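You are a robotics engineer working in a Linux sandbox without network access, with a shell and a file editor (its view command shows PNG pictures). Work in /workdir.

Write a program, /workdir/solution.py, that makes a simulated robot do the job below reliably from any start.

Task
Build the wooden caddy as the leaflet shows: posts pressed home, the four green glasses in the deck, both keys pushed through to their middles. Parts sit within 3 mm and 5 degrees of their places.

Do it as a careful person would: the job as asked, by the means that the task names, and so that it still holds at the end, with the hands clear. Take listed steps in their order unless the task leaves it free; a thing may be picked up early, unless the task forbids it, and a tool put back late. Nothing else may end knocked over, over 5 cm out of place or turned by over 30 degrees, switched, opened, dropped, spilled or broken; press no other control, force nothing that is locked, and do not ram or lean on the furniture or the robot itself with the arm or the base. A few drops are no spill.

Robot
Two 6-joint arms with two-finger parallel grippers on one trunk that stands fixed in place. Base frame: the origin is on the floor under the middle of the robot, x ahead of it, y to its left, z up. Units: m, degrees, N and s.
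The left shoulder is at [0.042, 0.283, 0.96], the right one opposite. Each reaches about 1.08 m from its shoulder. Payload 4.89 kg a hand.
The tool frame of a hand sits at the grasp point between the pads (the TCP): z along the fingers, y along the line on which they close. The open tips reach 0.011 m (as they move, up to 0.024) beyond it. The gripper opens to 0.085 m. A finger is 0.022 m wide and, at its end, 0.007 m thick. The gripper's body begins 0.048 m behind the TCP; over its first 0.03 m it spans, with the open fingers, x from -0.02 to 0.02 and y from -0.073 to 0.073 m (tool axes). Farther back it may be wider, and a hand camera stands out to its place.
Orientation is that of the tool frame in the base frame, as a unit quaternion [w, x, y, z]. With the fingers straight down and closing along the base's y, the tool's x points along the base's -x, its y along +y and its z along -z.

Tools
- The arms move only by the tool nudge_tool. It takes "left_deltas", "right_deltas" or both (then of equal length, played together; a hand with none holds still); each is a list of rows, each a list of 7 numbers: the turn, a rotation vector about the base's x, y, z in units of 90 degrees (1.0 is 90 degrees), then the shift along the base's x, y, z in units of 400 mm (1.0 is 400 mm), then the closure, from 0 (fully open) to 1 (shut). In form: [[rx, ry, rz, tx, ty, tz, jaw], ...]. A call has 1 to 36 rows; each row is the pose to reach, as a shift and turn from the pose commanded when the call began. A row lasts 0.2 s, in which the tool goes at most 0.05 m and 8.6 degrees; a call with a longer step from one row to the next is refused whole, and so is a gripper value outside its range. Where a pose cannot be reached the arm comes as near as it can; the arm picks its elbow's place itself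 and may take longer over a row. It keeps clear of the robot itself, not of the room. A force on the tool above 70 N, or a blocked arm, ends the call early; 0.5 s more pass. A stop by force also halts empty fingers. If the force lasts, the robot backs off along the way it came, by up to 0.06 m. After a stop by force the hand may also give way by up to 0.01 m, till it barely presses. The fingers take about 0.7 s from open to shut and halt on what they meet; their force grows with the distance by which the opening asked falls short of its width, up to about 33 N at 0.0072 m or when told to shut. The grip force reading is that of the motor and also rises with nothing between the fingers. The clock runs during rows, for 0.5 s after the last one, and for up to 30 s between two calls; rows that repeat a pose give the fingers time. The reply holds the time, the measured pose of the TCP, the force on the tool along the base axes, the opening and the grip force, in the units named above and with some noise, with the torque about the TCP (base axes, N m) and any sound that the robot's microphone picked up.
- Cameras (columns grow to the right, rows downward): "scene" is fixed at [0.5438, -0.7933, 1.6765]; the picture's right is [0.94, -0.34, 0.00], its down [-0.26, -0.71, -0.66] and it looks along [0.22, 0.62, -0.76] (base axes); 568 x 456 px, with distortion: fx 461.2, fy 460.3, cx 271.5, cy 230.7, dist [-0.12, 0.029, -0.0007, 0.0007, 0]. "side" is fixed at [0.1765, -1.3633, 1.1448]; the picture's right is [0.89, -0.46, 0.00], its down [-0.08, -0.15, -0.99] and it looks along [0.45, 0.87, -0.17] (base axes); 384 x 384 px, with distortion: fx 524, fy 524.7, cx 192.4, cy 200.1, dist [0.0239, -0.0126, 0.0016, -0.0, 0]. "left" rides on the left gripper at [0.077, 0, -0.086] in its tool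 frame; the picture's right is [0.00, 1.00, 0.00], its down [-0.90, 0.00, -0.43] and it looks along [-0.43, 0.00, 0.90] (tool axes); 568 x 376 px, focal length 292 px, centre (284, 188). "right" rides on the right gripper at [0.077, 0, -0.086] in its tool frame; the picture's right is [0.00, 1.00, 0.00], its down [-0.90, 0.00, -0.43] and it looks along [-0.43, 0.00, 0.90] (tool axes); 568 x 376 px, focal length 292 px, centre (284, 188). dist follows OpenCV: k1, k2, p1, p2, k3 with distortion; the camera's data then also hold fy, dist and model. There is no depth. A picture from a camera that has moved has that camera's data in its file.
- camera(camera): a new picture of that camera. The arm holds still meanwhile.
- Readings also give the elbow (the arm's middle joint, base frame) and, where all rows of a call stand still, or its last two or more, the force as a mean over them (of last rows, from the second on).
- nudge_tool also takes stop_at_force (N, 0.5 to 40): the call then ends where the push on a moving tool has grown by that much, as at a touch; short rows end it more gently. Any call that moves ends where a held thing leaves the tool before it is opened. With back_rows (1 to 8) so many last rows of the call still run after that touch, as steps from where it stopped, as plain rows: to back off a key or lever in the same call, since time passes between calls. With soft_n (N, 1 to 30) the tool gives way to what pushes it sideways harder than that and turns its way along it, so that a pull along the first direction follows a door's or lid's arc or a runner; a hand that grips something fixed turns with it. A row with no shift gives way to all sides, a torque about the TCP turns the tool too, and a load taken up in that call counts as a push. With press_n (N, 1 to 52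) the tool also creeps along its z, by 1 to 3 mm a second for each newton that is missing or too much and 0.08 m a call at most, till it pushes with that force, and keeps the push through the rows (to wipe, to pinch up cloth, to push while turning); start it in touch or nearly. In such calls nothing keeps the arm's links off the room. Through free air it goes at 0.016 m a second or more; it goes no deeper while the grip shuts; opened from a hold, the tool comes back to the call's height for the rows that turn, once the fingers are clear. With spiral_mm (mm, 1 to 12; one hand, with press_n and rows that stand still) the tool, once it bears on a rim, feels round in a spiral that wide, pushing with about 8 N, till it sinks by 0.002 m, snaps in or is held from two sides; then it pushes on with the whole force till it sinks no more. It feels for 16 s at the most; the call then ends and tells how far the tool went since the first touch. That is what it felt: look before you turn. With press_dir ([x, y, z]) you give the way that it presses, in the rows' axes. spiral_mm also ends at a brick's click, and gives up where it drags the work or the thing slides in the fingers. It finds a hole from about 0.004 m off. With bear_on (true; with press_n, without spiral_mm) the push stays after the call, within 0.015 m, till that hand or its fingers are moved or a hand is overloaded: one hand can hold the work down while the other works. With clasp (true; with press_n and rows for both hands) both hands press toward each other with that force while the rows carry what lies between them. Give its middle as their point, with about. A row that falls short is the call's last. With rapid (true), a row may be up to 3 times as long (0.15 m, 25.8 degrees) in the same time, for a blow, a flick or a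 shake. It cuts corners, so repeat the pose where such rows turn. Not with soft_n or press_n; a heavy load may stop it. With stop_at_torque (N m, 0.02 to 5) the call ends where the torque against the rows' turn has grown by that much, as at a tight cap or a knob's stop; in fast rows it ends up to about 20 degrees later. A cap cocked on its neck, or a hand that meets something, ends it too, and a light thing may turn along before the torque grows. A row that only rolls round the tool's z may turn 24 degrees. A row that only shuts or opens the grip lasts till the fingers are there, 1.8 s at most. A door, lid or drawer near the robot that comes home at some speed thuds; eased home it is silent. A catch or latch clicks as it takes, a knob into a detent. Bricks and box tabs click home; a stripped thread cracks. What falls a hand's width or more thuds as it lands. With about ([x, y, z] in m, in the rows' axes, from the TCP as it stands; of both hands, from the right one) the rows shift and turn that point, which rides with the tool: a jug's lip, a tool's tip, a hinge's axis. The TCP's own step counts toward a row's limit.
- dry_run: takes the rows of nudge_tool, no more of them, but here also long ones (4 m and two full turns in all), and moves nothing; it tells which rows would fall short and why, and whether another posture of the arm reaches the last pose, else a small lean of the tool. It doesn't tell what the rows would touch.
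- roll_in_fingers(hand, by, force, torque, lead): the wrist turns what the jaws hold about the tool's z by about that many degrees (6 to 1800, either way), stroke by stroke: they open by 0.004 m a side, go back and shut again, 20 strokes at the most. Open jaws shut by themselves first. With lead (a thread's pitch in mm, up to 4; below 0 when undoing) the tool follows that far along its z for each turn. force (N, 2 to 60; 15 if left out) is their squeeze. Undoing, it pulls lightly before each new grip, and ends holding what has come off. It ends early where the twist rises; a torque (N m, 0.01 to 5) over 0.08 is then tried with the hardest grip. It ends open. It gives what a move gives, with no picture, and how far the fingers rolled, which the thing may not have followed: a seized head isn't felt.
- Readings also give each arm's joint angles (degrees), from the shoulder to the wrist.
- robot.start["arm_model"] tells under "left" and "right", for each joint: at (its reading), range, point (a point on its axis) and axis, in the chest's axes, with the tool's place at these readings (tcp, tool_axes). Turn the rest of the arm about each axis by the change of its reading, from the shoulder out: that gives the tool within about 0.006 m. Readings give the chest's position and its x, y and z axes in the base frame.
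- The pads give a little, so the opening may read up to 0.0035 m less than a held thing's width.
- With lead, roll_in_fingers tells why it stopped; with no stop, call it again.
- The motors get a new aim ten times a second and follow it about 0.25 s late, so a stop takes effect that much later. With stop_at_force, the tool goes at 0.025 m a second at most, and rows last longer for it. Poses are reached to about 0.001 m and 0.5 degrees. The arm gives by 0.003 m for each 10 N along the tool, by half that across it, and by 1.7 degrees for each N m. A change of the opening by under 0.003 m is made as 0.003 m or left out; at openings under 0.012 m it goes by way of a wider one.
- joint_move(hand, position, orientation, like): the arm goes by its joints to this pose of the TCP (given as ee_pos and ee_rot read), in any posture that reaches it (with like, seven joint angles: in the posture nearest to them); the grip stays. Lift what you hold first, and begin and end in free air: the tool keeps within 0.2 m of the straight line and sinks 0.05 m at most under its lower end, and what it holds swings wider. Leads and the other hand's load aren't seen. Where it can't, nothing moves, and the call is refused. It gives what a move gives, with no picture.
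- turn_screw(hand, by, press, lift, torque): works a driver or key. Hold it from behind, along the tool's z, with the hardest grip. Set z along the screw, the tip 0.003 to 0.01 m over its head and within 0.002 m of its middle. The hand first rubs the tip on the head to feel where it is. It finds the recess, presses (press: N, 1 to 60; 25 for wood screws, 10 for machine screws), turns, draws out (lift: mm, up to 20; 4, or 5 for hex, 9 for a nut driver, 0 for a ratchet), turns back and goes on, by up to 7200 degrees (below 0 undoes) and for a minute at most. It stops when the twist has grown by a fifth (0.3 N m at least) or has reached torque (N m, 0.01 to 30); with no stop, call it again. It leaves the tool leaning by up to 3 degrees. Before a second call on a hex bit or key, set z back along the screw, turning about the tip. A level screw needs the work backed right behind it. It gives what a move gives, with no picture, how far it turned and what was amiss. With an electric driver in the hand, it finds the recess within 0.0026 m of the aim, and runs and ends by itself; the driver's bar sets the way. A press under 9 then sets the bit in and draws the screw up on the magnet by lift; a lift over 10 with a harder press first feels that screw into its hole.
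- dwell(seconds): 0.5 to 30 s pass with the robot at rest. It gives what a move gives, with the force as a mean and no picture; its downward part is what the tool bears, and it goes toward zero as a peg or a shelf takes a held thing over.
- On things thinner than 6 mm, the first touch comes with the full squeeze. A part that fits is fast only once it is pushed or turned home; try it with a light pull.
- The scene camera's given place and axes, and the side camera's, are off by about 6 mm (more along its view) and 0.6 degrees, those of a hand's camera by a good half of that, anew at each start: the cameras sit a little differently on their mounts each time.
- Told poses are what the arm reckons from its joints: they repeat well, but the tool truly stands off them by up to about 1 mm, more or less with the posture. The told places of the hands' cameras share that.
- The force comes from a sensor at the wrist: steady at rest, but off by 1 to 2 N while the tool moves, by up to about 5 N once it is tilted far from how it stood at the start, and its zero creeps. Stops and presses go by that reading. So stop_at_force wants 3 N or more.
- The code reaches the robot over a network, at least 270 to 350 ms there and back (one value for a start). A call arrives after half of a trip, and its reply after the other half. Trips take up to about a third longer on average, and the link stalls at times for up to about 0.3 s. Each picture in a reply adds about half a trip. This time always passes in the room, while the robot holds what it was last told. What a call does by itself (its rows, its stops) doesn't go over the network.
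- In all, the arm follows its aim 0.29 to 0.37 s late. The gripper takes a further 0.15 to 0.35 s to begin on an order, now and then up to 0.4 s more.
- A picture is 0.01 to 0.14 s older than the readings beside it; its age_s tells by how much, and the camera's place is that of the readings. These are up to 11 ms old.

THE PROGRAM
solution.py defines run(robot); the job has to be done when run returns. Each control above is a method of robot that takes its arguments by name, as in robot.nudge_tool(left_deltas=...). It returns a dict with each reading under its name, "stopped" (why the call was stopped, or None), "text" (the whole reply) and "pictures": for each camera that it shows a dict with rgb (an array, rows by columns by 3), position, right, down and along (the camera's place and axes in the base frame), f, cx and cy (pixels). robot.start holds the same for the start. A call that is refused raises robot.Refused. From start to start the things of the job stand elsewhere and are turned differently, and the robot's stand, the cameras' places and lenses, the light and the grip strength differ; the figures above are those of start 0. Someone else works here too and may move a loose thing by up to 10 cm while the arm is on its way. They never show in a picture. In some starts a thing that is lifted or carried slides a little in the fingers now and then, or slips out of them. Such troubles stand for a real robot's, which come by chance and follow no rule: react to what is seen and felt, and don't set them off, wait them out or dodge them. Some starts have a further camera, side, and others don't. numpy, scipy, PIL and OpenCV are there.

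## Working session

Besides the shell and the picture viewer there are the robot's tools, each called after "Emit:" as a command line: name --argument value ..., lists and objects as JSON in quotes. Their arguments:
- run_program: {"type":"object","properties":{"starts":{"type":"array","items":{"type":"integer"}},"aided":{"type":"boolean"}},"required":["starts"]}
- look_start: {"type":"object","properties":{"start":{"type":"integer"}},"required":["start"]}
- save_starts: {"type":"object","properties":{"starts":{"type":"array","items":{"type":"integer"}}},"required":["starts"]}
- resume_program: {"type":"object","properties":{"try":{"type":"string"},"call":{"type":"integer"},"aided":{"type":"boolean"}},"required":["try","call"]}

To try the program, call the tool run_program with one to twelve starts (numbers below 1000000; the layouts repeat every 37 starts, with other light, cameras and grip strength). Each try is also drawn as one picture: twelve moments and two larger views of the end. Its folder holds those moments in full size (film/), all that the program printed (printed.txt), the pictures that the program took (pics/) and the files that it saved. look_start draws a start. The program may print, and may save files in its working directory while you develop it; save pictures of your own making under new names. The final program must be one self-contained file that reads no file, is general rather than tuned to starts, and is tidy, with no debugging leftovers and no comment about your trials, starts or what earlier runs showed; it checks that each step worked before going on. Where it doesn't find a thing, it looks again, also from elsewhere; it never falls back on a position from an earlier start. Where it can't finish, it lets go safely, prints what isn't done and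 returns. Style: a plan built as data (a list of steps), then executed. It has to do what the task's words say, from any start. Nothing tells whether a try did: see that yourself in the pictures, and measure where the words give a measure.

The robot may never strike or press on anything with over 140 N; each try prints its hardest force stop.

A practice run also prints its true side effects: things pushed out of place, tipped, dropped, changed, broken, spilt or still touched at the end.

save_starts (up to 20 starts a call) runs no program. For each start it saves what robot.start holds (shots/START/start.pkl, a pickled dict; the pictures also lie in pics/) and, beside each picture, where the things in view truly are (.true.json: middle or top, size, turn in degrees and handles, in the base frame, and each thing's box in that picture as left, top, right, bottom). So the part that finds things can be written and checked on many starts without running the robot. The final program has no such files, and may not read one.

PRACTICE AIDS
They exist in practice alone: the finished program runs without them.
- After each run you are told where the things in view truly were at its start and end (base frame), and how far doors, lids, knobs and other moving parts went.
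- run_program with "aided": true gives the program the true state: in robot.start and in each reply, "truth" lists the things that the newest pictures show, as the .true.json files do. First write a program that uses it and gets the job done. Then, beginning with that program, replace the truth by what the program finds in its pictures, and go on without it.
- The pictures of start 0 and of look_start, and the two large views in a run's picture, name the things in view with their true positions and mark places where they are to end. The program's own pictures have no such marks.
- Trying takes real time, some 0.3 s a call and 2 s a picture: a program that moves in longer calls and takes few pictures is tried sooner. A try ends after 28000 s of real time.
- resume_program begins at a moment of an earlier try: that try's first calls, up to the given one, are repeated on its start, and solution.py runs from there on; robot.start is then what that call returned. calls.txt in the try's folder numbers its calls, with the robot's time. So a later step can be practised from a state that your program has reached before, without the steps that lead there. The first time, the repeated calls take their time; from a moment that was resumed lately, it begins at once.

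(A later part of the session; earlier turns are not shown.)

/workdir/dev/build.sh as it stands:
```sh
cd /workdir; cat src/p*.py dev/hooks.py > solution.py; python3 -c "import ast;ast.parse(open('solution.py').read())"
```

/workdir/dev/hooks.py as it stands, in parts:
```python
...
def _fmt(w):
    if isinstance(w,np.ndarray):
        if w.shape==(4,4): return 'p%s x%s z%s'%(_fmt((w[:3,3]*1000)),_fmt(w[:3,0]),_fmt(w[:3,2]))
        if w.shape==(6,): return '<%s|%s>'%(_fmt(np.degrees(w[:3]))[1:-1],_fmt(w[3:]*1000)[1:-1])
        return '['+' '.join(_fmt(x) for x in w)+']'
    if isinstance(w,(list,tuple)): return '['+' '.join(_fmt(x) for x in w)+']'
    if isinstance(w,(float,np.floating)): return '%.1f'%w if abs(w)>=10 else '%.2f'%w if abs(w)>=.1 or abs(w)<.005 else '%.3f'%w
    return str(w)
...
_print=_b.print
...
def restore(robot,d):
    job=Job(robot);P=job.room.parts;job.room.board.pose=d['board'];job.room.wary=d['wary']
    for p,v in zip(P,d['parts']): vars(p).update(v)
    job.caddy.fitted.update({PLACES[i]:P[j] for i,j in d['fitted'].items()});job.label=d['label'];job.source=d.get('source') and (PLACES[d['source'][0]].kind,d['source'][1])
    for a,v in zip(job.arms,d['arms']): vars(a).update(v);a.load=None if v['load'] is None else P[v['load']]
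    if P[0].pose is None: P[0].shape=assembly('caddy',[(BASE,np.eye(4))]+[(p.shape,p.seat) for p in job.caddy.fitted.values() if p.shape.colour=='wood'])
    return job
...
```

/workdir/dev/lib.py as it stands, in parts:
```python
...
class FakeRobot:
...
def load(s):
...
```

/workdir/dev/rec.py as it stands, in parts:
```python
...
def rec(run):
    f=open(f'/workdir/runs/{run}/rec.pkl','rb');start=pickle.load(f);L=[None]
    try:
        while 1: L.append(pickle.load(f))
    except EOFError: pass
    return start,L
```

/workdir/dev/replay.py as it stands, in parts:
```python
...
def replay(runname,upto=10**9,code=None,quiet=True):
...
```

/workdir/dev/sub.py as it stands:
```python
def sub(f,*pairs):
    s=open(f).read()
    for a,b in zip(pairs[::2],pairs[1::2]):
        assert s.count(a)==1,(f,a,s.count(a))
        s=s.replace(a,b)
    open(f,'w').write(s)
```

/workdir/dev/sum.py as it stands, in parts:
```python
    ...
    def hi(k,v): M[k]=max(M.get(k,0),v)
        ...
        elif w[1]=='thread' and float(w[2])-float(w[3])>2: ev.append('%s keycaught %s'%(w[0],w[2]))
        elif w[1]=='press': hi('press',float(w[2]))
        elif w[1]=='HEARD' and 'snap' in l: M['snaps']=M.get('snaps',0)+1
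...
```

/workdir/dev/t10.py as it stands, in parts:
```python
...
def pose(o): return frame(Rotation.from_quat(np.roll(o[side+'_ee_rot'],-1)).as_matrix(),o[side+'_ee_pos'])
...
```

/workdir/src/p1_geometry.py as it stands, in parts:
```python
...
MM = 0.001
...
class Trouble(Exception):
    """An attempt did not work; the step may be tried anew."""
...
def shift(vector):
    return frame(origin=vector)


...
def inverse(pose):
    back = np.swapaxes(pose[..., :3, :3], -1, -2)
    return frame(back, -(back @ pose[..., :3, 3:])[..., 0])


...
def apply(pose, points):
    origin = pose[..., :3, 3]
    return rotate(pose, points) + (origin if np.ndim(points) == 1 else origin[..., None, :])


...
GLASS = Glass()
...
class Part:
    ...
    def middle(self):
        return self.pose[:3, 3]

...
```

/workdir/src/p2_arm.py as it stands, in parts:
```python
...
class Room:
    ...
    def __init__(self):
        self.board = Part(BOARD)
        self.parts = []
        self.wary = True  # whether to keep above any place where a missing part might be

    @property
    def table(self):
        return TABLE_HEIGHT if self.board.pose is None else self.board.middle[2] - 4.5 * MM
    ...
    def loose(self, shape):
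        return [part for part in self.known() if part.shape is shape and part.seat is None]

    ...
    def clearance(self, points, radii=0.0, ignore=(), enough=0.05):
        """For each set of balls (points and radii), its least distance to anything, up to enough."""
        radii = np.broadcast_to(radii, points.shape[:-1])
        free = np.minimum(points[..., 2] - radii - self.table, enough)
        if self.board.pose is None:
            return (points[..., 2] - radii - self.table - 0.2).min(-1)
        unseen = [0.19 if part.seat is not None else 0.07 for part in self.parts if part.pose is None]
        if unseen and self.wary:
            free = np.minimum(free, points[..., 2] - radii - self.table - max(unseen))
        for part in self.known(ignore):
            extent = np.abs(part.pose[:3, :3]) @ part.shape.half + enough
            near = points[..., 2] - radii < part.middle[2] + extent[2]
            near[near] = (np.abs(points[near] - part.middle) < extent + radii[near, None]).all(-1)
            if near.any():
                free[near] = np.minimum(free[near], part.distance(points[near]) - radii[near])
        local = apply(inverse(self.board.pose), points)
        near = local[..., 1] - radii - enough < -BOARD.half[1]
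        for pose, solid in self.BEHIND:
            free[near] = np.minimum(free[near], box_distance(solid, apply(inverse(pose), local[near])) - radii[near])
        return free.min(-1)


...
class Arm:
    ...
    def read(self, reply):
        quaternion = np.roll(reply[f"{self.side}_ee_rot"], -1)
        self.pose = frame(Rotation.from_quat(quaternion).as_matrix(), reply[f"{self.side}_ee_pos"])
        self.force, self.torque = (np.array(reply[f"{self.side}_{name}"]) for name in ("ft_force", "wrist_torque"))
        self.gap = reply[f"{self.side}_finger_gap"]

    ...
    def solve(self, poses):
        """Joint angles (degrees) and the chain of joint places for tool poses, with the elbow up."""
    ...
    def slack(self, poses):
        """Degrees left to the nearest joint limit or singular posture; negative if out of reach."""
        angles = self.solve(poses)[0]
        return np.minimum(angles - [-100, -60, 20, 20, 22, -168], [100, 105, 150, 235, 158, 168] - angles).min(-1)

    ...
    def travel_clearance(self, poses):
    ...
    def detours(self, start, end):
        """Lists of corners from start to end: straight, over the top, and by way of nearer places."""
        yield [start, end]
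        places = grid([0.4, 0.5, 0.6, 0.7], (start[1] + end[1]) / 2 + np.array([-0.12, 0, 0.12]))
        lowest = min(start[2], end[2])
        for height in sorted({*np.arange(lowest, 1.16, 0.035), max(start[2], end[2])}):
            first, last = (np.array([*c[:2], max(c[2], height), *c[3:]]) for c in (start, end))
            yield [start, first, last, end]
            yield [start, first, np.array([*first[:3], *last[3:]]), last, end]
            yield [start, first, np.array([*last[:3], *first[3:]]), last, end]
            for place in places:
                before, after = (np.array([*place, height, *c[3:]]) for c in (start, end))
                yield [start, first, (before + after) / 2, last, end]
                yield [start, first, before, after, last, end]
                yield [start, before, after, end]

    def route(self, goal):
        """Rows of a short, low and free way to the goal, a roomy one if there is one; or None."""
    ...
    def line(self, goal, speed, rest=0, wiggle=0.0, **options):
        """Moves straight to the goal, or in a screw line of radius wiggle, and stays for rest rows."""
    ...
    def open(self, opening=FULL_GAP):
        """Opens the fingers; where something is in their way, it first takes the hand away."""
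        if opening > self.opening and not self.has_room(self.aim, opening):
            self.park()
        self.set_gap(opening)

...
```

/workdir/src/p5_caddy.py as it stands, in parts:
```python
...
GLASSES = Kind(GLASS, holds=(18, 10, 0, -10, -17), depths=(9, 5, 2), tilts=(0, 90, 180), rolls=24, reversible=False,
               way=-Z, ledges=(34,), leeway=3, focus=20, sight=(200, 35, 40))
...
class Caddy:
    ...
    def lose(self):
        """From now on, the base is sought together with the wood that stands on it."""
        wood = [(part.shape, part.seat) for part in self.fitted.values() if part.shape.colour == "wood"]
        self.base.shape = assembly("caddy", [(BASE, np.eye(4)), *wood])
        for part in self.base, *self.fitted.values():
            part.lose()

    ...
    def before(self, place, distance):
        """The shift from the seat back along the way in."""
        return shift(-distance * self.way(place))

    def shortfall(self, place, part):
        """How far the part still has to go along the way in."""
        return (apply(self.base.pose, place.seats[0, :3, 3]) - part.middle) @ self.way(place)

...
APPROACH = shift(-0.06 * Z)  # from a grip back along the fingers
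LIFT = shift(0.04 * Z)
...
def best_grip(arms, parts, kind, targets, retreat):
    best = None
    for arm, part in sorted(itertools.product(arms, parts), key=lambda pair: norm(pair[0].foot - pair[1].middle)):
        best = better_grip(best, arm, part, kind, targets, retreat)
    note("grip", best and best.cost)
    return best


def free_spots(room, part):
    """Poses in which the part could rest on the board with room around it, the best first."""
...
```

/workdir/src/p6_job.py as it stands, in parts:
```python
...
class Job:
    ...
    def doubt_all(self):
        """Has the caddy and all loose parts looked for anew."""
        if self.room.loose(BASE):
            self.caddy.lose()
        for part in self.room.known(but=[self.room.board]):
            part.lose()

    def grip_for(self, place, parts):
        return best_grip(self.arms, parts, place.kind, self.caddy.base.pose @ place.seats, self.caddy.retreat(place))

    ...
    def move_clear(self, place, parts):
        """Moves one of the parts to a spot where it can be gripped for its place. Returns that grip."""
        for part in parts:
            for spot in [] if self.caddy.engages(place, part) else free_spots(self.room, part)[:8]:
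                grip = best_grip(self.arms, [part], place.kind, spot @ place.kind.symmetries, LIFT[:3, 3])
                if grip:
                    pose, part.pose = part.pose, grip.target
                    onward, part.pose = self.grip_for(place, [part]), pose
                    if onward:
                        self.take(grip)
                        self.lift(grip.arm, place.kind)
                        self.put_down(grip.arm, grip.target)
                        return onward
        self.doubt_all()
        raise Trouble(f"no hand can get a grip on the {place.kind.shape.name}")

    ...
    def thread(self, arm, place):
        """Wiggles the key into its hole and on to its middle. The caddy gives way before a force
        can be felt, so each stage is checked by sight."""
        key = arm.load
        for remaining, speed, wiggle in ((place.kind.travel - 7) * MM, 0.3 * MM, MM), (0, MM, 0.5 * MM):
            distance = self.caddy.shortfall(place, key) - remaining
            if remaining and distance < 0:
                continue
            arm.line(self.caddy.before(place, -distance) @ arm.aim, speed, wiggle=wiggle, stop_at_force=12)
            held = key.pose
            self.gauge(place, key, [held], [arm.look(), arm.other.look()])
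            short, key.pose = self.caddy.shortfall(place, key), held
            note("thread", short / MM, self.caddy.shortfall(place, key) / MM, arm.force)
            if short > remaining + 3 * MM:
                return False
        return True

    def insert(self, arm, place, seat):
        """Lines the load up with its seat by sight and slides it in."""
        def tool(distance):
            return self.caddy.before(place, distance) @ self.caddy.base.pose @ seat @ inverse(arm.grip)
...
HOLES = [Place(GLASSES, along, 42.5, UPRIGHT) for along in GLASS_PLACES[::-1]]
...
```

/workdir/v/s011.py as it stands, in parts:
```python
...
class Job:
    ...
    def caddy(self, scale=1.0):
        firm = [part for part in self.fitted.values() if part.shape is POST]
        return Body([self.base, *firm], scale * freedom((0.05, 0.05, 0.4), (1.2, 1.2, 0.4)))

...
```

View /workdir/v/m.png

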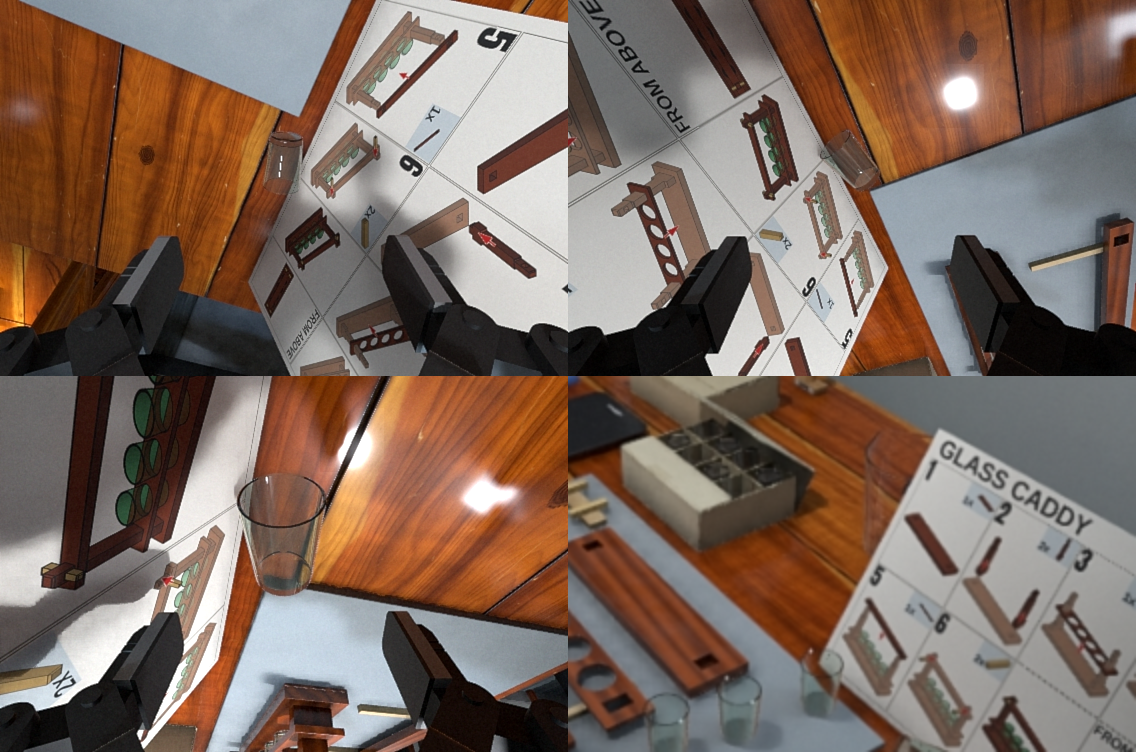

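```bash
cd /workdir && python3 - <<'E'
exec(open('dev/sub.py').read())
sub('src/p2_arm.py','''might be

''','''might be
        self.grace = 0.0  # how far the space to keep out of is set back, to get at a part that lies against it

''','''        local = apply(inverse(self.board.pose), points)
''','''        local = apply(inverse(self.board.pose), points) + self.grace * Y
''')
sub('src/p6_job.py','''        self.doubt_all()
        raise Trouble(f"no hand''','''        self.room.grace = min(self.room.grace + 3 * MM, 9 * MM)
        self.doubt_all()
        raise Trouble(f"no hand''')
E
cat > /tmp/a.py <<'E'
exec(open('dev/replay.py').read());exec(open('dev/hooks.py').read())
r='020_start177';start,L=rec(r);job=restore(FakeRobot(start),pickle.load(open(f'runs/{r}/cp.pkl','rb'))[294])
g=job.grip_for(HOLES[3],job.room.loose(GLASS));a=g.arm;a.other.aim=a.other.rest;goal=g.part.pose@g.grasp@APPROACH
_print(_fmt(goal),_fmt(a.solve(goal)[0]),_fmt(a.solve(a.aim)[0]),a.travel_clearance(np.array([a.aim,goal])),a.route(goal) is None)
for h in np.arange(0,.2,.02): P=(shift(h*Z)@goal)[None];_print('%.2f'%h,_fmt(a.slack(P)),_fmt(a.travel_clearance(P)*1000),_fmt(a.travel_clearance((shift(h*Z)@a.aim)[None])*1000))
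r='020_start142';start,L=rec(r);job=restore(FakeRobot(start),pickle.load(open(f'runs/{r}/cp.pkl','rb'))[193]);p=job.room.loose(GLASS)[0]
for gr in 0,3,6:
    job.room.grace=gr*MM;t=time.time();g=best_grip(job.arms,[p],GLASSES,free_spots(job.room,p)[0]@GLASSES.symmetries,LIFT[:3,3]);_print(gr,g and (g.cost,g.opening),time.time()-t)
E
python3 /tmp/a.py
```

```text
#0 grip 2.99
p[910.8 -441.1 819.4] x[-0.00 0.49 0.87] z[-0.007 0.87 -0.49] <-1373.1 4241.5 1587.1|65463.5 37497.0 47436.9> <890.0 2800.9 3460.4|124116.6 76055.3 -40354.7> [0.02 0.03] True
0.00 [7.70] [25.1] [22.6]
0.02 [6.99] [36.6] [24.2]
0.04 [5.95] [48.1] [33.3]
0.06 [4.55] [50.0] [48.2]
0.08 [2.71] [50.0] [50.0]
0.10 [0.32] [50.0] [50.0]
0.12 [-2.83] [50.0] [50.0]
0.14 [-7.30] [50.0] [50.0]
0.16 [-16.4] [50.0] [50.0]
0.18 [-26.6] [50.0] [50.0]Traceback (most recent call last):
  File "/tmp/a.py", line 6, in <module>
    r='020_start142';start,L=rec(r);job=restore(FakeRobot(start),pickle.load(open(f'runs/{r}/cp.pkl','rb'))[193]);p=job.room.loose(GLASS)[0]
                                                                                                                    ~~~~~~~~~~~~~~~~~~~~~^^^
IndexError: list index out of range
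```

```bash
cd /workdir && python3 - <<'E'
exec(open('dev/sub.py').read())
sub('src/p2_arm.py','''                yield [start, first, before, after, last, end]
                yield [start, before, after, end]
''','''                for way_up, way_down in itertools.product(([first], []), ([last], [])):
                    yield [start, *way_up, before, after, *way_down, end]
''')
sub('/tmp/a.py',"[193]);p=job.room.loose(GLASS)[0]","[99]);p=min(job.room.loose(GLASS),key=lambda p:p.middle[1]);[q.lose() for q in job.room.loose(GLASS) if q is not p]","for h in np.arange(0,.2,.02)","for h in []")
E
python3 /tmp/a.py
```

```text
#0 grip 2.99
p[910.8 -441.1 819.4] x[-0.00 0.49 0.87] z[-0.007 0.87 -0.49] <-1373.1 4241.5 1587.1|65463.5 37497.0 47436.9> <890.0 2800.9 3460.4|124116.6 76055.3 -40354.7> [0.02 0.03] False
#0 grip None
0 None 2.9442293643951416
#0 grip 8.01
3 (np.float64(8.013266572024962), 0.044) 2.5125513076782227
#0 grip 7.22
6 (np.float64(7.217815857926362), 0.044) 2.0738728046417236
```

```bash
cd /workdir && for r in 019_start41 019_start82 019_start89 019_start105 019_start140 019_start99 020_start142 020_start145 020_start119 020_start114 020_start139; do echo -n "$r: "; sed -n '/CHECKPOINT push the left/,$p' runs/$r/notes.txt | grep -E 'thread|confirm|CHECK' | awk '/thread/{if($4<10)printf "thr %s/%s ",$3,$4} /confirm/{split($0,a,"|");printf "(%s ",a[2]} /CHECK/{printf "| "}'; echo; done
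```

```text
019_start41: | thr 0.34/0.64 (0.15 0.26 -0.29> | thr 1.77/0.39 (0.32 0.064 -0.81> | (-0.16 -0.099 -0.98> | 
019_start82: | thr 0.98/0.64 (-0.10 0.31 -0.60> | thr 1.46/0.46 (0.021 0.28 -0.88> | (-0.41 0.19 -0.88> | 
019_start89: | thr 2.23/0.79 (-2.24 -0.37 -0.11> (-1.60 -0.009 -0.83> | thr 0.13/0.21 (0.94 0.81 -0.95> | (-1.42 0.30 -0.88> | 
019_start105: | thr -0.71/-0.45 (1.14 0.044 -0.72> | thr 0.96/0.49 (-0.53 0.68 -0.80> | (1.32 0.006 -0.82> | 
019_start140: | thr -0.33/0.080 (0.74 0.29 -0.54> | thr -1.61/-0.67 (1.58 0.13 -0.56> | (1.06 0.36 -0.92> | 
019_start99: | thr -0.28/0.036 (0.90 -0.19 -0.54> | thr -0.63/-0.59 (2.69 0.092 -0.54> (1.53 0.33 -0.93> | (0.29 -0.50 -0.88> | 
020_start142: | thr 0.28/0.80 (0.071 0.37 -0.63> | thr -0.84/-0.24 (0.90 0.13 -0.57> | (-0.19 -0.12 -0.83> | 
020_start145: | thr -0.51/-0.22 (1.17 -0.098 -0.51> | thr -0.099/-0.22 (2.08 0.24 -0.89> (0.81 0.34 -1.04> | (1.11 0.15 -0.90> | 
020_start119: | thr -0.44/-0.40 (1.27 0.26 -0.59> | thr -0.81/-0.54 (2.43 0.38 -1.09> (1.45 0.17 -1.00> | (0.74 0.12 -0.88> | 
020_start114: | thr 0.28/0.51 (-0.087 0.41 -1.16> | thr 1.09/0.34 (1.36 -0.15 -0.61> | (0.29 0.35 -0.83> | 
020_start139: | thr 0.86/-0.23 (-1.22 0.14 -0.22> | thr 0.20/0.19 (0.63 0.34 -0.93> | (-0.48 0.50 -0.85> | 
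```

```bash
cd /workdir && python3 - <<'E'
exec(open('dev/sub.py').read())
sub('src/p6_job.py','''0.3 * MM, MM), (0, MM, 0.5 * MM):
            distance = self.caddy.shortfall(place, key) - remaining
            if remaining and distance < 0:
                continue
            arm.line(self.caddy.before(place, -distance) @ arm.aim, speed, wiggle=wiggle, stop_at_force=12)
''','''0.3 * MM, MM), (3 * MM, MM, 0.5 * MM):
            distance = self.caddy.shortfall(place, key) - remaining
            if distance > 0:
                arm.line(self.caddy.before(place, -distance) @ arm.aim, speed, wiggle=wiggle, stop_at_force=12)
''','''                return False
        return True

    def insert''','''                return False
        short -= MM  # with its rear end hidden in the fingers, a key seems less far in than it is
        arm.line(self.caddy.before(place, -short) @ arm.aim, 0.5 * MM, stop_at_force=12)
        return True

    def insert''')
sub('dev/sum.py',"        elif w[1]=='press'","        elif w[1]=='stage' and float(w[2])>5 and abs(float(w[3]))<=.16: hi('torque',abs(float(w[3])))\n        elif w[1]=='press'")
E
sh dev/build.sh; python3 dev/t6.py 29 31; rm -rf runs/008_* runs/011_* runs/012_*
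```

```text
Traceback (most recent call last):
  File "/workdir/dev/t6.py", line 52, in <module>
    try: step.action(job,step.place)
         ~~~~~~~~~~~^^^^^^^^^^^^^^^^
  File "/workdir/src/p6_job.py", line 276, in fit
    arm = self.fetch(place)
  File "/workdir/src/p6_job.py", line 48, in fetch
    self.take(grip)
    ~~~~~~~~~^^^^^^
  File "/workdir/dev/t6.py", line 46, in g
    out.append('%s%d/%d'%(arm.side[0],(gap-part.shape.width)*1000+.5,np.degrees(np.arccos(-(part.pose@grasp)[2,2].clip(-1,1)))));og(s,G)
                                                                                                                                 ~~^^^^^
  File "/workdir/src/p6_job.py", line 78, in take
    arm.other.park()
    ~~~~~~~~~~~~~~^^
  File "/workdir/src/p2_arm.py", line 372, in park
    self.go(self.rest)
    ~~~~~~~^^^^^^^^^^^
  File "/workdir/src/p2_arm.py", line 329, in go
    self.play(rows, **self.guard)
    ~~~~~~~~~^^^^^^^^^^^^^^^^^^^^
  File "/workdir/src/p2_arm.py", line 302, in play
    self.read(reply)
    ~~~~~~~~~^^^^^^^
  File "/workdir/src/p2_arm.py", line 135, in read
    self.force, self.torque = (np.array(reply[f"{self.side}_{name}"]) for name in ("ft_force", "wrist_torque"))
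    ^^^^^^^^^^^^^^^^^^^^^^^
  File "/workdir/src/p2_arm.py", line 135, in <genexpr>
    self.force, self.torque = (np.array(reply[f"{self.side}_{name}"]) for name in ("ft_force", "wrist_torque"))
                                        ~~~~~^^^^^^^^^^^^^^^^^^^^^^^
KeyError: 'right_wrist_torque'
```

Emit:
run_program --starts '[177,179,143,124,133,127]'

```text
start 177: the program ran to its end; ended at 1100 s after 384 calls; force stops 0; side effects: none; picture: runs/022_start177/film.png
truly, at the start (base frame, m): pale key middle [0.89, 0.315, 0.784], turned -90.0 degrees; pale key middle [0.89, 0.255, 0.784], turned -90.0 degrees; caddy deck middle [0.735, 0.03, 0.783], turned -90.0 degrees; caddy handle middle [0.655, 0.03, 0.785], turned -90.0 degrees; green shot glass middle [0.662, -0.287, 0.801], turned -51.0 degrees; green shot glass middle [0.91, -0.359, 0.781], turned -2.0 degrees; green shot glass middle [0.742, -0.213, 0.801], turned -98.0 degrees; green shot glass middle [0.752, -0.359, 0.781], turned 17.0 degrees; caddy post middle [0.718, 0.325, 0.778], turned -2.0 degrees; caddy post middle [0.718, 0.247, 0.778], turned -2.0 degrees; long grey work board middle [0.78, 0.03, 0.769], turned -90.0 degrees; caddy base middle [0.85, 0.03, 0.779], turned -90.0 degrees
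truly, at the end (base frame, m): pale key middle [0.851, -0.106, 0.928], turned -91.0 degrees; pale key middle [0.852, 0.166, 0.928], turned -90.0 degrees; caddy deck middle [0.852, 0.03, 0.819], turned -90.0 degrees; caddy handle middle [0.852, 0.029, 0.917], turned -90.0 degrees; green shot glass middle [0.851, 0.117, 0.821], turned -23.0 degrees; green shot glass middle [0.852, -0.056, 0.821], turned -15.0 degrees; green shot glass middle [0.851, 0.06, 0.821], turned -85.0 degrees; green shot glass middle [0.851, 0.002, 0.821], turned -134.0 degrees; caddy post middle [0.851, -0.106, 0.862], turned -90.0 degrees; caddy post middle [0.851, 0.166, 0.862], turned -90.0 degrees
truly, parts that move: table carton front wall turns from 0 (shut) to 90 (open) degrees: -0 at the start, -0 to -0 on the way, -0 at the end; table carton top flap turns from 0 (shut) to 100 (open) degrees: -0 at the start, -0 to -0 on the way, -0 at the end; kitchen scale tare button slides from 0 (shut) to 2 (open) mm: -0 at the start, -0 to -0 on the way, -0 at the end; table carton slotted tuck turns from 0 (shut) to 80 (open) degrees: 0 at the start, 0 to 0 on the way, 0 at the end
The caddy is built.

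start 179: the program ran to its end; ended at 1359 s after 461 calls; force stops 0; side effects: none; picture: runs/022_start179/film.png
truly, at the start (base frame, m): pale key middle [0.84, 0.315, 0.784], turned -90.0 degrees; pale key middle [0.84, 0.255, 0.784], turned -90.0 degrees; caddy deck middle [0.685, 0.03, 0.783], turned -90.0 degrees; caddy handle middle [0.605, 0.03, 0.785], turned -90.0 degrees; green shot glass middle [0.701, -0.183, 0.801], turned -143.0 degrees; green shot glass middle [0.903, -0.352, 0.781], turned 48.0 degrees; green shot glass middle [0.778, -0.201, 0.801], turned -76.0 degrees; green shot glass middle [0.874, -0.217, 0.801], turned 93.0 degrees; caddy post middle [0.668, 0.325, 0.778], turned 0.0 degrees; caddy post middle [0.668, 0.247, 0.778], turned 0.0 degrees; kitchen scale tare button middle [0.844, 0.445, 0.779], slid to -0.0 (shut 0.0, open 0.002); table carton top flap middle [0.955, 0.21, 0.828], turned to -0.0 degrees (shut 0.0, open 100.0); table carton front wall middle [0.929, 0.21, 0.795], turned to -0.0 degrees (shut 0.0, open 90.0); table carton slotted tuck middle [0.982, 0.21, 0.818], turned to 0.0 degrees (shut 0.0, open 80.0); kitchen scale middle [0.93, 0.5, 0.769], turned -90.0 degrees; shot glass middle [1.01, 0.287, 0.794], turned -90.0 degrees
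truly, at the end (base frame, m): pale key middle [0.8, -0.106, 0.928], turned -91.0 degrees; pale key middle [0.801, 0.166, 0.928], turned -91.0 degrees; caddy deck middle [0.8, 0.029, 0.819], turned -90.0 degrees; caddy handle middle [0.801, 0.029, 0.917], turned -90.0 degrees; green shot glass middle [0.801, 0.117, 0.821], turned -114.0 degrees; green shot glass middle [0.8, -0.056, 0.821], turned 124.0 degrees; green shot glass middle [0.801, 0.059, 0.821], turned -61.0 degrees; green shot glass middle [0.801, 0.001, 0.821], turned 108.0 degrees; caddy post middle [0.8, -0.106, 0.862], turned -90.0 degrees; caddy post middle [0.801, 0.166, 0.862], turned -90.0 degrees
truly, parts that move: kitchen scale tare button slides from 0 (shut) to 2 (open) mm: -0 at the start, -0 to -0 on the way, -0 at the end; table carton top flap turns from 0 (shut) to 100 (open) degrees: -0 at the start, -0 to -0 on the way, -0 at the end; table carton front wall turns from 0 (shut) to 90 (open) degrees: -0 at the start, -0 to -0 on the way, -0 at the end; table carton slotted tuck turns from 0 (shut) to 80 (open) degrees: 0 at the start, 0 to 0 on the way, 0 at the end; table carton lid turns from 0 (shut) to 100 (open) degrees: 11.9 at the start, 11.9 to 11.9 on the way, 11.9 at the end
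put glass 4 in the deck: no hand can get a grip on the glass
put glass 4 in the deck: the glass is not where it was
put glass 4 in the deck: the fingers did not get round the glass
put glass 4 in the deck: the fingers did not get round the glass
The caddy is built.

start 143: the program ran to its end; ended at 1202 s after 441 calls; force stops 0; side effects: none; picture: runs/022_start143/film.png
truly, at the start (base frame, m): pale key middle [0.89, 0.265, 0.784], turned -90.0 degrees; pale key middle [0.89, 0.205, 0.784], turned -90.0 degrees; caddy deck middle [0.735, -0.02, 0.783], turned -90.0 degrees; caddy handle middle [0.655, -0.02, 0.785], turned -90.0 degrees; green shot glass middle [0.874, -0.341, 0.801], turned 93.0 degrees; green shot glass middle [0.749, -0.299, 0.801], turned -54.0 degrees; green shot glass middle [0.66, -0.232, 0.801], turned -161.0 degrees; green shot glass middle [0.835, -0.228, 0.801], turned 42.0 degrees; caddy post middle [0.718, 0.275, 0.778], turned 6.0 degrees; caddy post middle [0.718, 0.197, 0.778], turned 6.0 degrees; long grey work board middle [0.78, -0.02, 0.769], turned -90.0 degrees; caddy base middle [0.85, -0.02, 0.779], turned -90.0 degrees; kitchen scale tare button middle [0.894, 0.395, 0.779], slid to -0.0 (shut 0.0, open 0.002)
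truly, at the end (base frame, m): pale key middle [0.852, 0.116, 0.928], turned -90.0 degrees; pale key middle [0.85, -0.156, 0.928], turned -89.0 degrees; caddy deck middle [0.851, -0.02, 0.819], turned -90.0 degrees; caddy handle middle [0.85, -0.021, 0.917], turned -90.0 degrees; green shot glass middle [0.852, -0.106, 0.821], turned 119.0 degrees; green shot glass middle [0.85, 0.01, 0.821], turned -26.0 degrees; green shot glass middle [0.851, 0.066, 0.821], turned -125.0 degrees; green shot glass middle [0.85, -0.049, 0.821], turned 57.0 degrees; caddy post middle [0.851, 0.116, 0.862], turned -90.0 degrees; caddy post middle [0.85, -0.156, 0.862], turned -90.0 degrees; fragile label middle [0.457, 0.797, 0.815], turned 0.0 degrees
truly, parts that move: kitchen scale tare button slides from 0 (shut) to 2 (open) mm: -0 at the start, -0 to -0 on the way, -0 at the end; table carton front wall turns from 0 (shut) to 90 (open) degrees: -0 at the start, -0 to -0 on the way, -0 at the end; table carton top flap turns from 0 (shut) to 100 (open) degrees: -0 at the start, -0 to -0 on the way, -0 at the end; table carton slotted tuck turns from 0 (shut) to 80 (open) degrees: 0 at the start, 0 to 0 on the way, 0 at the end
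stand the right post in the base: the post slipped out of the fingers
put glass 4 in the deck: the glass does not go in
push the right key through: the key does not sit in its place
The caddy is built.

start 124: the program ran to its end; ended at 1159 s after 402 calls; force stops 0; side effects: none; picture: runs/022_start124/film.png
truly, at the start (base frame, m): pale key middle [0.74, 0.315, 0.784], turned -90.0 degrees; pale key middle [0.74, 0.255, 0.784], turned -90.0 degrees; caddy deck middle [0.585, 0.03, 0.783], turned -90.0 degrees; caddy handle middle [0.505, 0.03, 0.785], turned -90.0 degrees; green shot glass middle [0.476, -0.366, 0.781], turned -13.0 degrees; green shot glass middle [0.656, -0.361, 0.78], turned -178.0 degrees; green shot glass middle [0.608, -0.178, 0.801], turned 131.0 degrees; green shot glass middle [0.502, -0.187, 0.801], turned -53.0 degrees; caddy post middle [0.568, 0.325, 0.778], turned -3.0 degrees; caddy post middle [0.568, 0.247, 0.778], turned -3.0 degrees; long grey work board middle [0.63, 0.03, 0.769], turned -90.0 degrees; caddy base middle [0.7, 0.03, 0.779], turned -90.0 degrees; kitchen scale tare button middle [0.744, 0.445, 0.779], slid to -0.0 (shut 0.0, open 0.002); table carton top flap middle [0.855, 0.21, 0.828], turned to -0.0 degrees (shut 0.0, open 100.0); table carton front wall middle [0.829, 0.21, 0.795], turned to -0.0 degrees (shut 0.0, open 90.0); table carton slotted tuck middle [0.882, 0.21, 0.818], turned to 0.0 degrees (shut 0.0, open 80.0)
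truly, at the end (base frame, m): pale key middle [0.701, -0.106, 0.928], turned -90.0 degrees; pale key middle [0.7, 0.166, 0.928], turned -90.0 degrees; caddy deck middle [0.7, 0.03, 0.819], turned -90.0 degrees; caddy handle middle [0.7, 0.03, 0.917], turned -90.0 degrees; green shot glass middle [0.7, 0.0, 0.821], turned 92.0 degrees; green shot glass middle [0.7, -0.055, 0.821], turned -165.0 degrees; green shot glass middle [0.7, 0.116, 0.821], turned 161.0 degrees; green shot glass middle [0.699, 0.059, 0.821], turned -37.0 degrees; caddy post middle [0.701, -0.106, 0.862], turned -90.0 degrees; caddy post middle [0.7, 0.166, 0.862], turned 90.0 degrees
truly, parts that move: kitchen scale tare button slides from 0 (shut) to 2 (open) mm: -0 at the start, -0 to -0 on the way, -0 at the end; table carton top flap turns from 0 (shut) to 100 (open) degrees: -0 at the start, -0 to -0 on the way, -0 at the end; table carton front wall turns from 0 (shut) to 90 (open) degrees: -0 at the start, -0 to -0 on the way, -0 at the end; table carton slotted tuck turns from 0 (shut) to 80 (open) degrees: 0 at the start, 0 to 0 on the way, 0 at the end
The caddy is built.

start 133: the program ran to its end; ended at 1123 s after 392 calls; force stops 0; side effects: none; picture: runs/022_start133/film.png
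truly, at the start (base frame, m): pale key middle [0.84, 0.265, 0.784], turned -90.0 degrees; pale key middle [0.84, 0.205, 0.784], turned -90.0 degrees; caddy deck middle [0.685, -0.02, 0.783], turned -90.0 degrees; caddy handle middle [0.605, -0.02, 0.785], turned -90.0 degrees; green shot glass middle [0.564, -0.309, 0.801], turned -14.0 degrees; green shot glass middle [0.743, -0.238, 0.801], turned -88.0 degrees; green shot glass middle [0.8, -0.413, 0.781], turned 173.0 degrees; green shot glass middle [0.739, -0.414, 0.781], turned 8.0 degrees; caddy post middle [0.668, 0.275, 0.778], turned -2.0 degrees; caddy post middle [0.668, 0.197, 0.778], turned -2.0 degrees; long grey work board middle [0.73, -0.02, 0.769], turned -90.0 degrees; caddy base middle [0.8, -0.02, 0.779], turned -90.0 degrees
truly, at the end (base frame, m): pale key middle [0.8, 0.116, 0.928], turned -90.0 degrees; pale key middle [0.801, -0.156, 0.928], turned -90.0 degrees; caddy deck middle [0.8, -0.019, 0.819], turned -90.0 degrees; caddy handle middle [0.801, -0.02, 0.917], turned -90.0 degrees; green shot glass middle [0.801, 0.01, 0.821], turned 20.0 degrees; green shot glass middle [0.801, 0.066, 0.821], turned -59.0 degrees; green shot glass middle [0.8, -0.048, 0.821], turned 158.0 degrees; green shot glass middle [0.8, -0.105, 0.821], turned -14.0 degrees; caddy post middle [0.8, -0.156, 0.862], turned -90.0 degrees; caddy post middle [0.801, 0.116, 0.862], turned -90.0 degrees; fragile label middle [0.407, 0.797, 0.815], turned 0.0 degrees
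truly, parts that move: table carton front wall turns from 0 (shut) to 90 (open) degrees: -0 at the start, -0 to -0 on the way, -0 at the end; table carton top flap turns from 0 (shut) to 100 (open) degrees: -0 at the start, -0 to -0 on the way, -0 at the end; table carton slotted tuck turns from 0 (shut) to 80 (open) degrees: 0 at the start, 0 to 0 on the way, 0 at the end; kitchen scale tare button slides from 0 (shut) to 2 (open) mm: -0 at the start, -0 to -0 on the way, -0 at the end
The caddy is built.

start 127: the program ran to its end; ended at 1184 s after 406 calls; force stops 0; side effects: none; picture: runs/022_start127/film.png
truly, at the start (base frame, m): pale key middle [0.84, 0.365, 0.784], turned -90.0 degrees; pale key middle [0.84, 0.305, 0.784], turned -90.0 degrees; caddy deck middle [0.685, 0.08, 0.783], turned -90.0 degrees; caddy handle middle [0.605, 0.08, 0.785], turned -90.0 degrees; green shot glass middle [0.581, -0.315, 0.781], turned -10.0 degrees; green shot glass middle [0.742, -0.206, 0.801], turned -89.0 degrees; green shot glass middle [0.678, -0.237, 0.801], turned 167.0 degrees; green shot glass middle [0.87, -0.198, 0.801], turned 31.0 degrees; caddy post middle [0.668, 0.375, 0.778], turned 4.0 degrees; caddy post middle [0.668, 0.297, 0.778], turned 4.0 degrees; caddy leaflet middle [1.021, -0.313, 0.893], turned -90.0 degrees; long grey work board middle [0.73, 0.08, 0.769], turned -90.0 degrees; caddy base middle [0.8, 0.08, 0.779], turned -90.0 degrees
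truly, at the end (base frame, m): pale key middle [0.801, -0.056, 0.928], turned -90.0 degrees; pale key middle [0.8, 0.216, 0.928], turned -90.0 degrees; caddy deck middle [0.801, 0.08, 0.819], turned -90.0 degrees; caddy handle middle [0.8, 0.079, 0.917], turned -90.0 degrees; green shot glass middle [0.801, -0.007, 0.821], turned 15.0 degrees; green shot glass middle [0.8, 0.108, 0.821], turned -60.0 degrees; green shot glass middle [0.801, 0.167, 0.821], turned -162.0 degrees; green shot glass middle [0.801, 0.051, 0.821], turned 46.0 degrees; caddy post middle [0.8, -0.056, 0.862], turned -90.0 degrees; caddy post middle [0.8, 0.216, 0.862], turned -90.0 degrees
truly, parts that move: kitchen scale tare button slides from 0 (shut) to 2 (open) mm: -0 at the start, -0 to -0 on the way, -0 at the end; table carton front wall turns from 0 (shut) to 90 (open) degrees: -0 at the start, -0 to -0 on the way, -0 at the end; table carton top flap turns from 0 (shut) to 100 (open) degrees: -0 at the start, -0 to -0 on the way, -0 at the end; table carton slotted tuck turns from 0 (shut) to 80 (open) degrees: 0 at the start, 0 to 0 on the way, 0 at the end
The caddy is built.
```

```bash
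cd /workdir && python3 dev/sum.py 022 | cut -c1-220 | head -150; wc -l src/*.py dev/hooks.py
```

```text
022_start124 ang=1.2 base=0.65 err.d=0.58 err.g=1.4 err.h=0.64 err.k=1.9 err.p=1.3 held.d=0.65 held.g=0.65 held.h=0.75 held.k=0.69 held.p=0.65 pick.g=0.69 pick.k=0.5 pick.w=0.77 press=25 rock=0.27 seat.d=0.71 seat.g=0.6 
     #122 caught d 128.4; #152 caught d 17.6; #318 caught h 26.9; #402 ! The caddy is built.; 1276s
022_start127 ang=1.5 base=0.59 err.d=0.84 err.g=1.5 err.h=0.63 err.k=1.2 err.p=1.5 held.d=0.6 held.g=0.57 held.h=0.7 held.k=0.62 held.p=0.62 pick.g=0.58 pick.k=0.53 pick.w=0.82 press=25 rock=0.24 seat.d=0.66 seat.g=0.6 s
     #120 caught d 128.9; #140 caught d 63.0; #154 caught d 28.2; #319 caught h 32.1; #406 ! The caddy is built.; 1301s
022_start133 ang=1.3 base=0.63 err.d=0.82 err.g=1.3 err.h=0.72 err.k=1.9 err.p=1.6 held.d=0.7 held.g=0.48 held.h=0.71 held.k=0.64 held.p=0.67 pick.g=0.55 pick.k=0.55 pick.w=0.79 press=25 rock=0.25 seat.d=0.63 seat.g=0.52
     #38 exam g 0.59; #93 caught p 9.12; #242 slide g 0.9mm 2.7d; #392 ! The caddy is built.; 1261s
022_start143 ang=1.7 base=0.65 err.d=0.63 err.g=1.3 err.h=0.54 err.k=4.9 err.p=1.5 held.d=0.71 held.g=0.61 held.h=0.76 held.k=0.64 held.p=0.67 pick.g=0.65 pick.k=0.6 pick.w=0.83 press=25 rock=0.46 seat.d=0.73 seat.g=0.61
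     #40 ! the post slipped out of the fingers; #40 search 1 [post]; #127 slide d 3.2mm 1.0d; #159 caught d 7.86; #280 slide g 3.6mm 1.2d; #280 cannot follow; #281 ! the glass does not go in; #415 ! the key does not sit 
022_start177 ang=1.2 base=0.58 err.d=0.84 err.g=1.2 err.h=0.6 err.k=1.2 err.p=1.6 held.d=0.65 held.g=0.56 held.h=0.72 held.k=0.64 held.p=0.67 pick.g=0.55 pick.k=0.52 pick.w=0.8 press=25 rock=0.43 seat.d=0.68 seat.g=0.5 s
     #38 exam g 0.62; #384 ! The caddy is built.; 1220s
022_start179 ang=1.4 base=0.7 err.d=0.92 err.g=1.2 err.h=0.49 err.k=1 err.p=1.4 held.d=0.64 held.g=0.58 held.h=0.68 held.k=0.69 held.p=0.67 pick.g=0.077 pick.k=0.45 pick.w=0.84 press=25 rock=0.31 seat.d=0.68 seat.g=0.59 
     #38 exam g 0.34; #38 search 7 [glass]; #262 ! no hand can get a grip on the glass; #262 search 5 [caddy glass handle key key]; #286 ! the glass is not where it was; #286 search 1 [glass]; #298 ! the fingers did not 
  310 src/p1_geometry.py
  406 src/p2_arm.py
  396 src/p3_vision.py
  136 src/p4_scout.py
  264 src/p5_caddy.py
  385 src/p6_job.py
   62 dev/hooks.py
 1959 total
```

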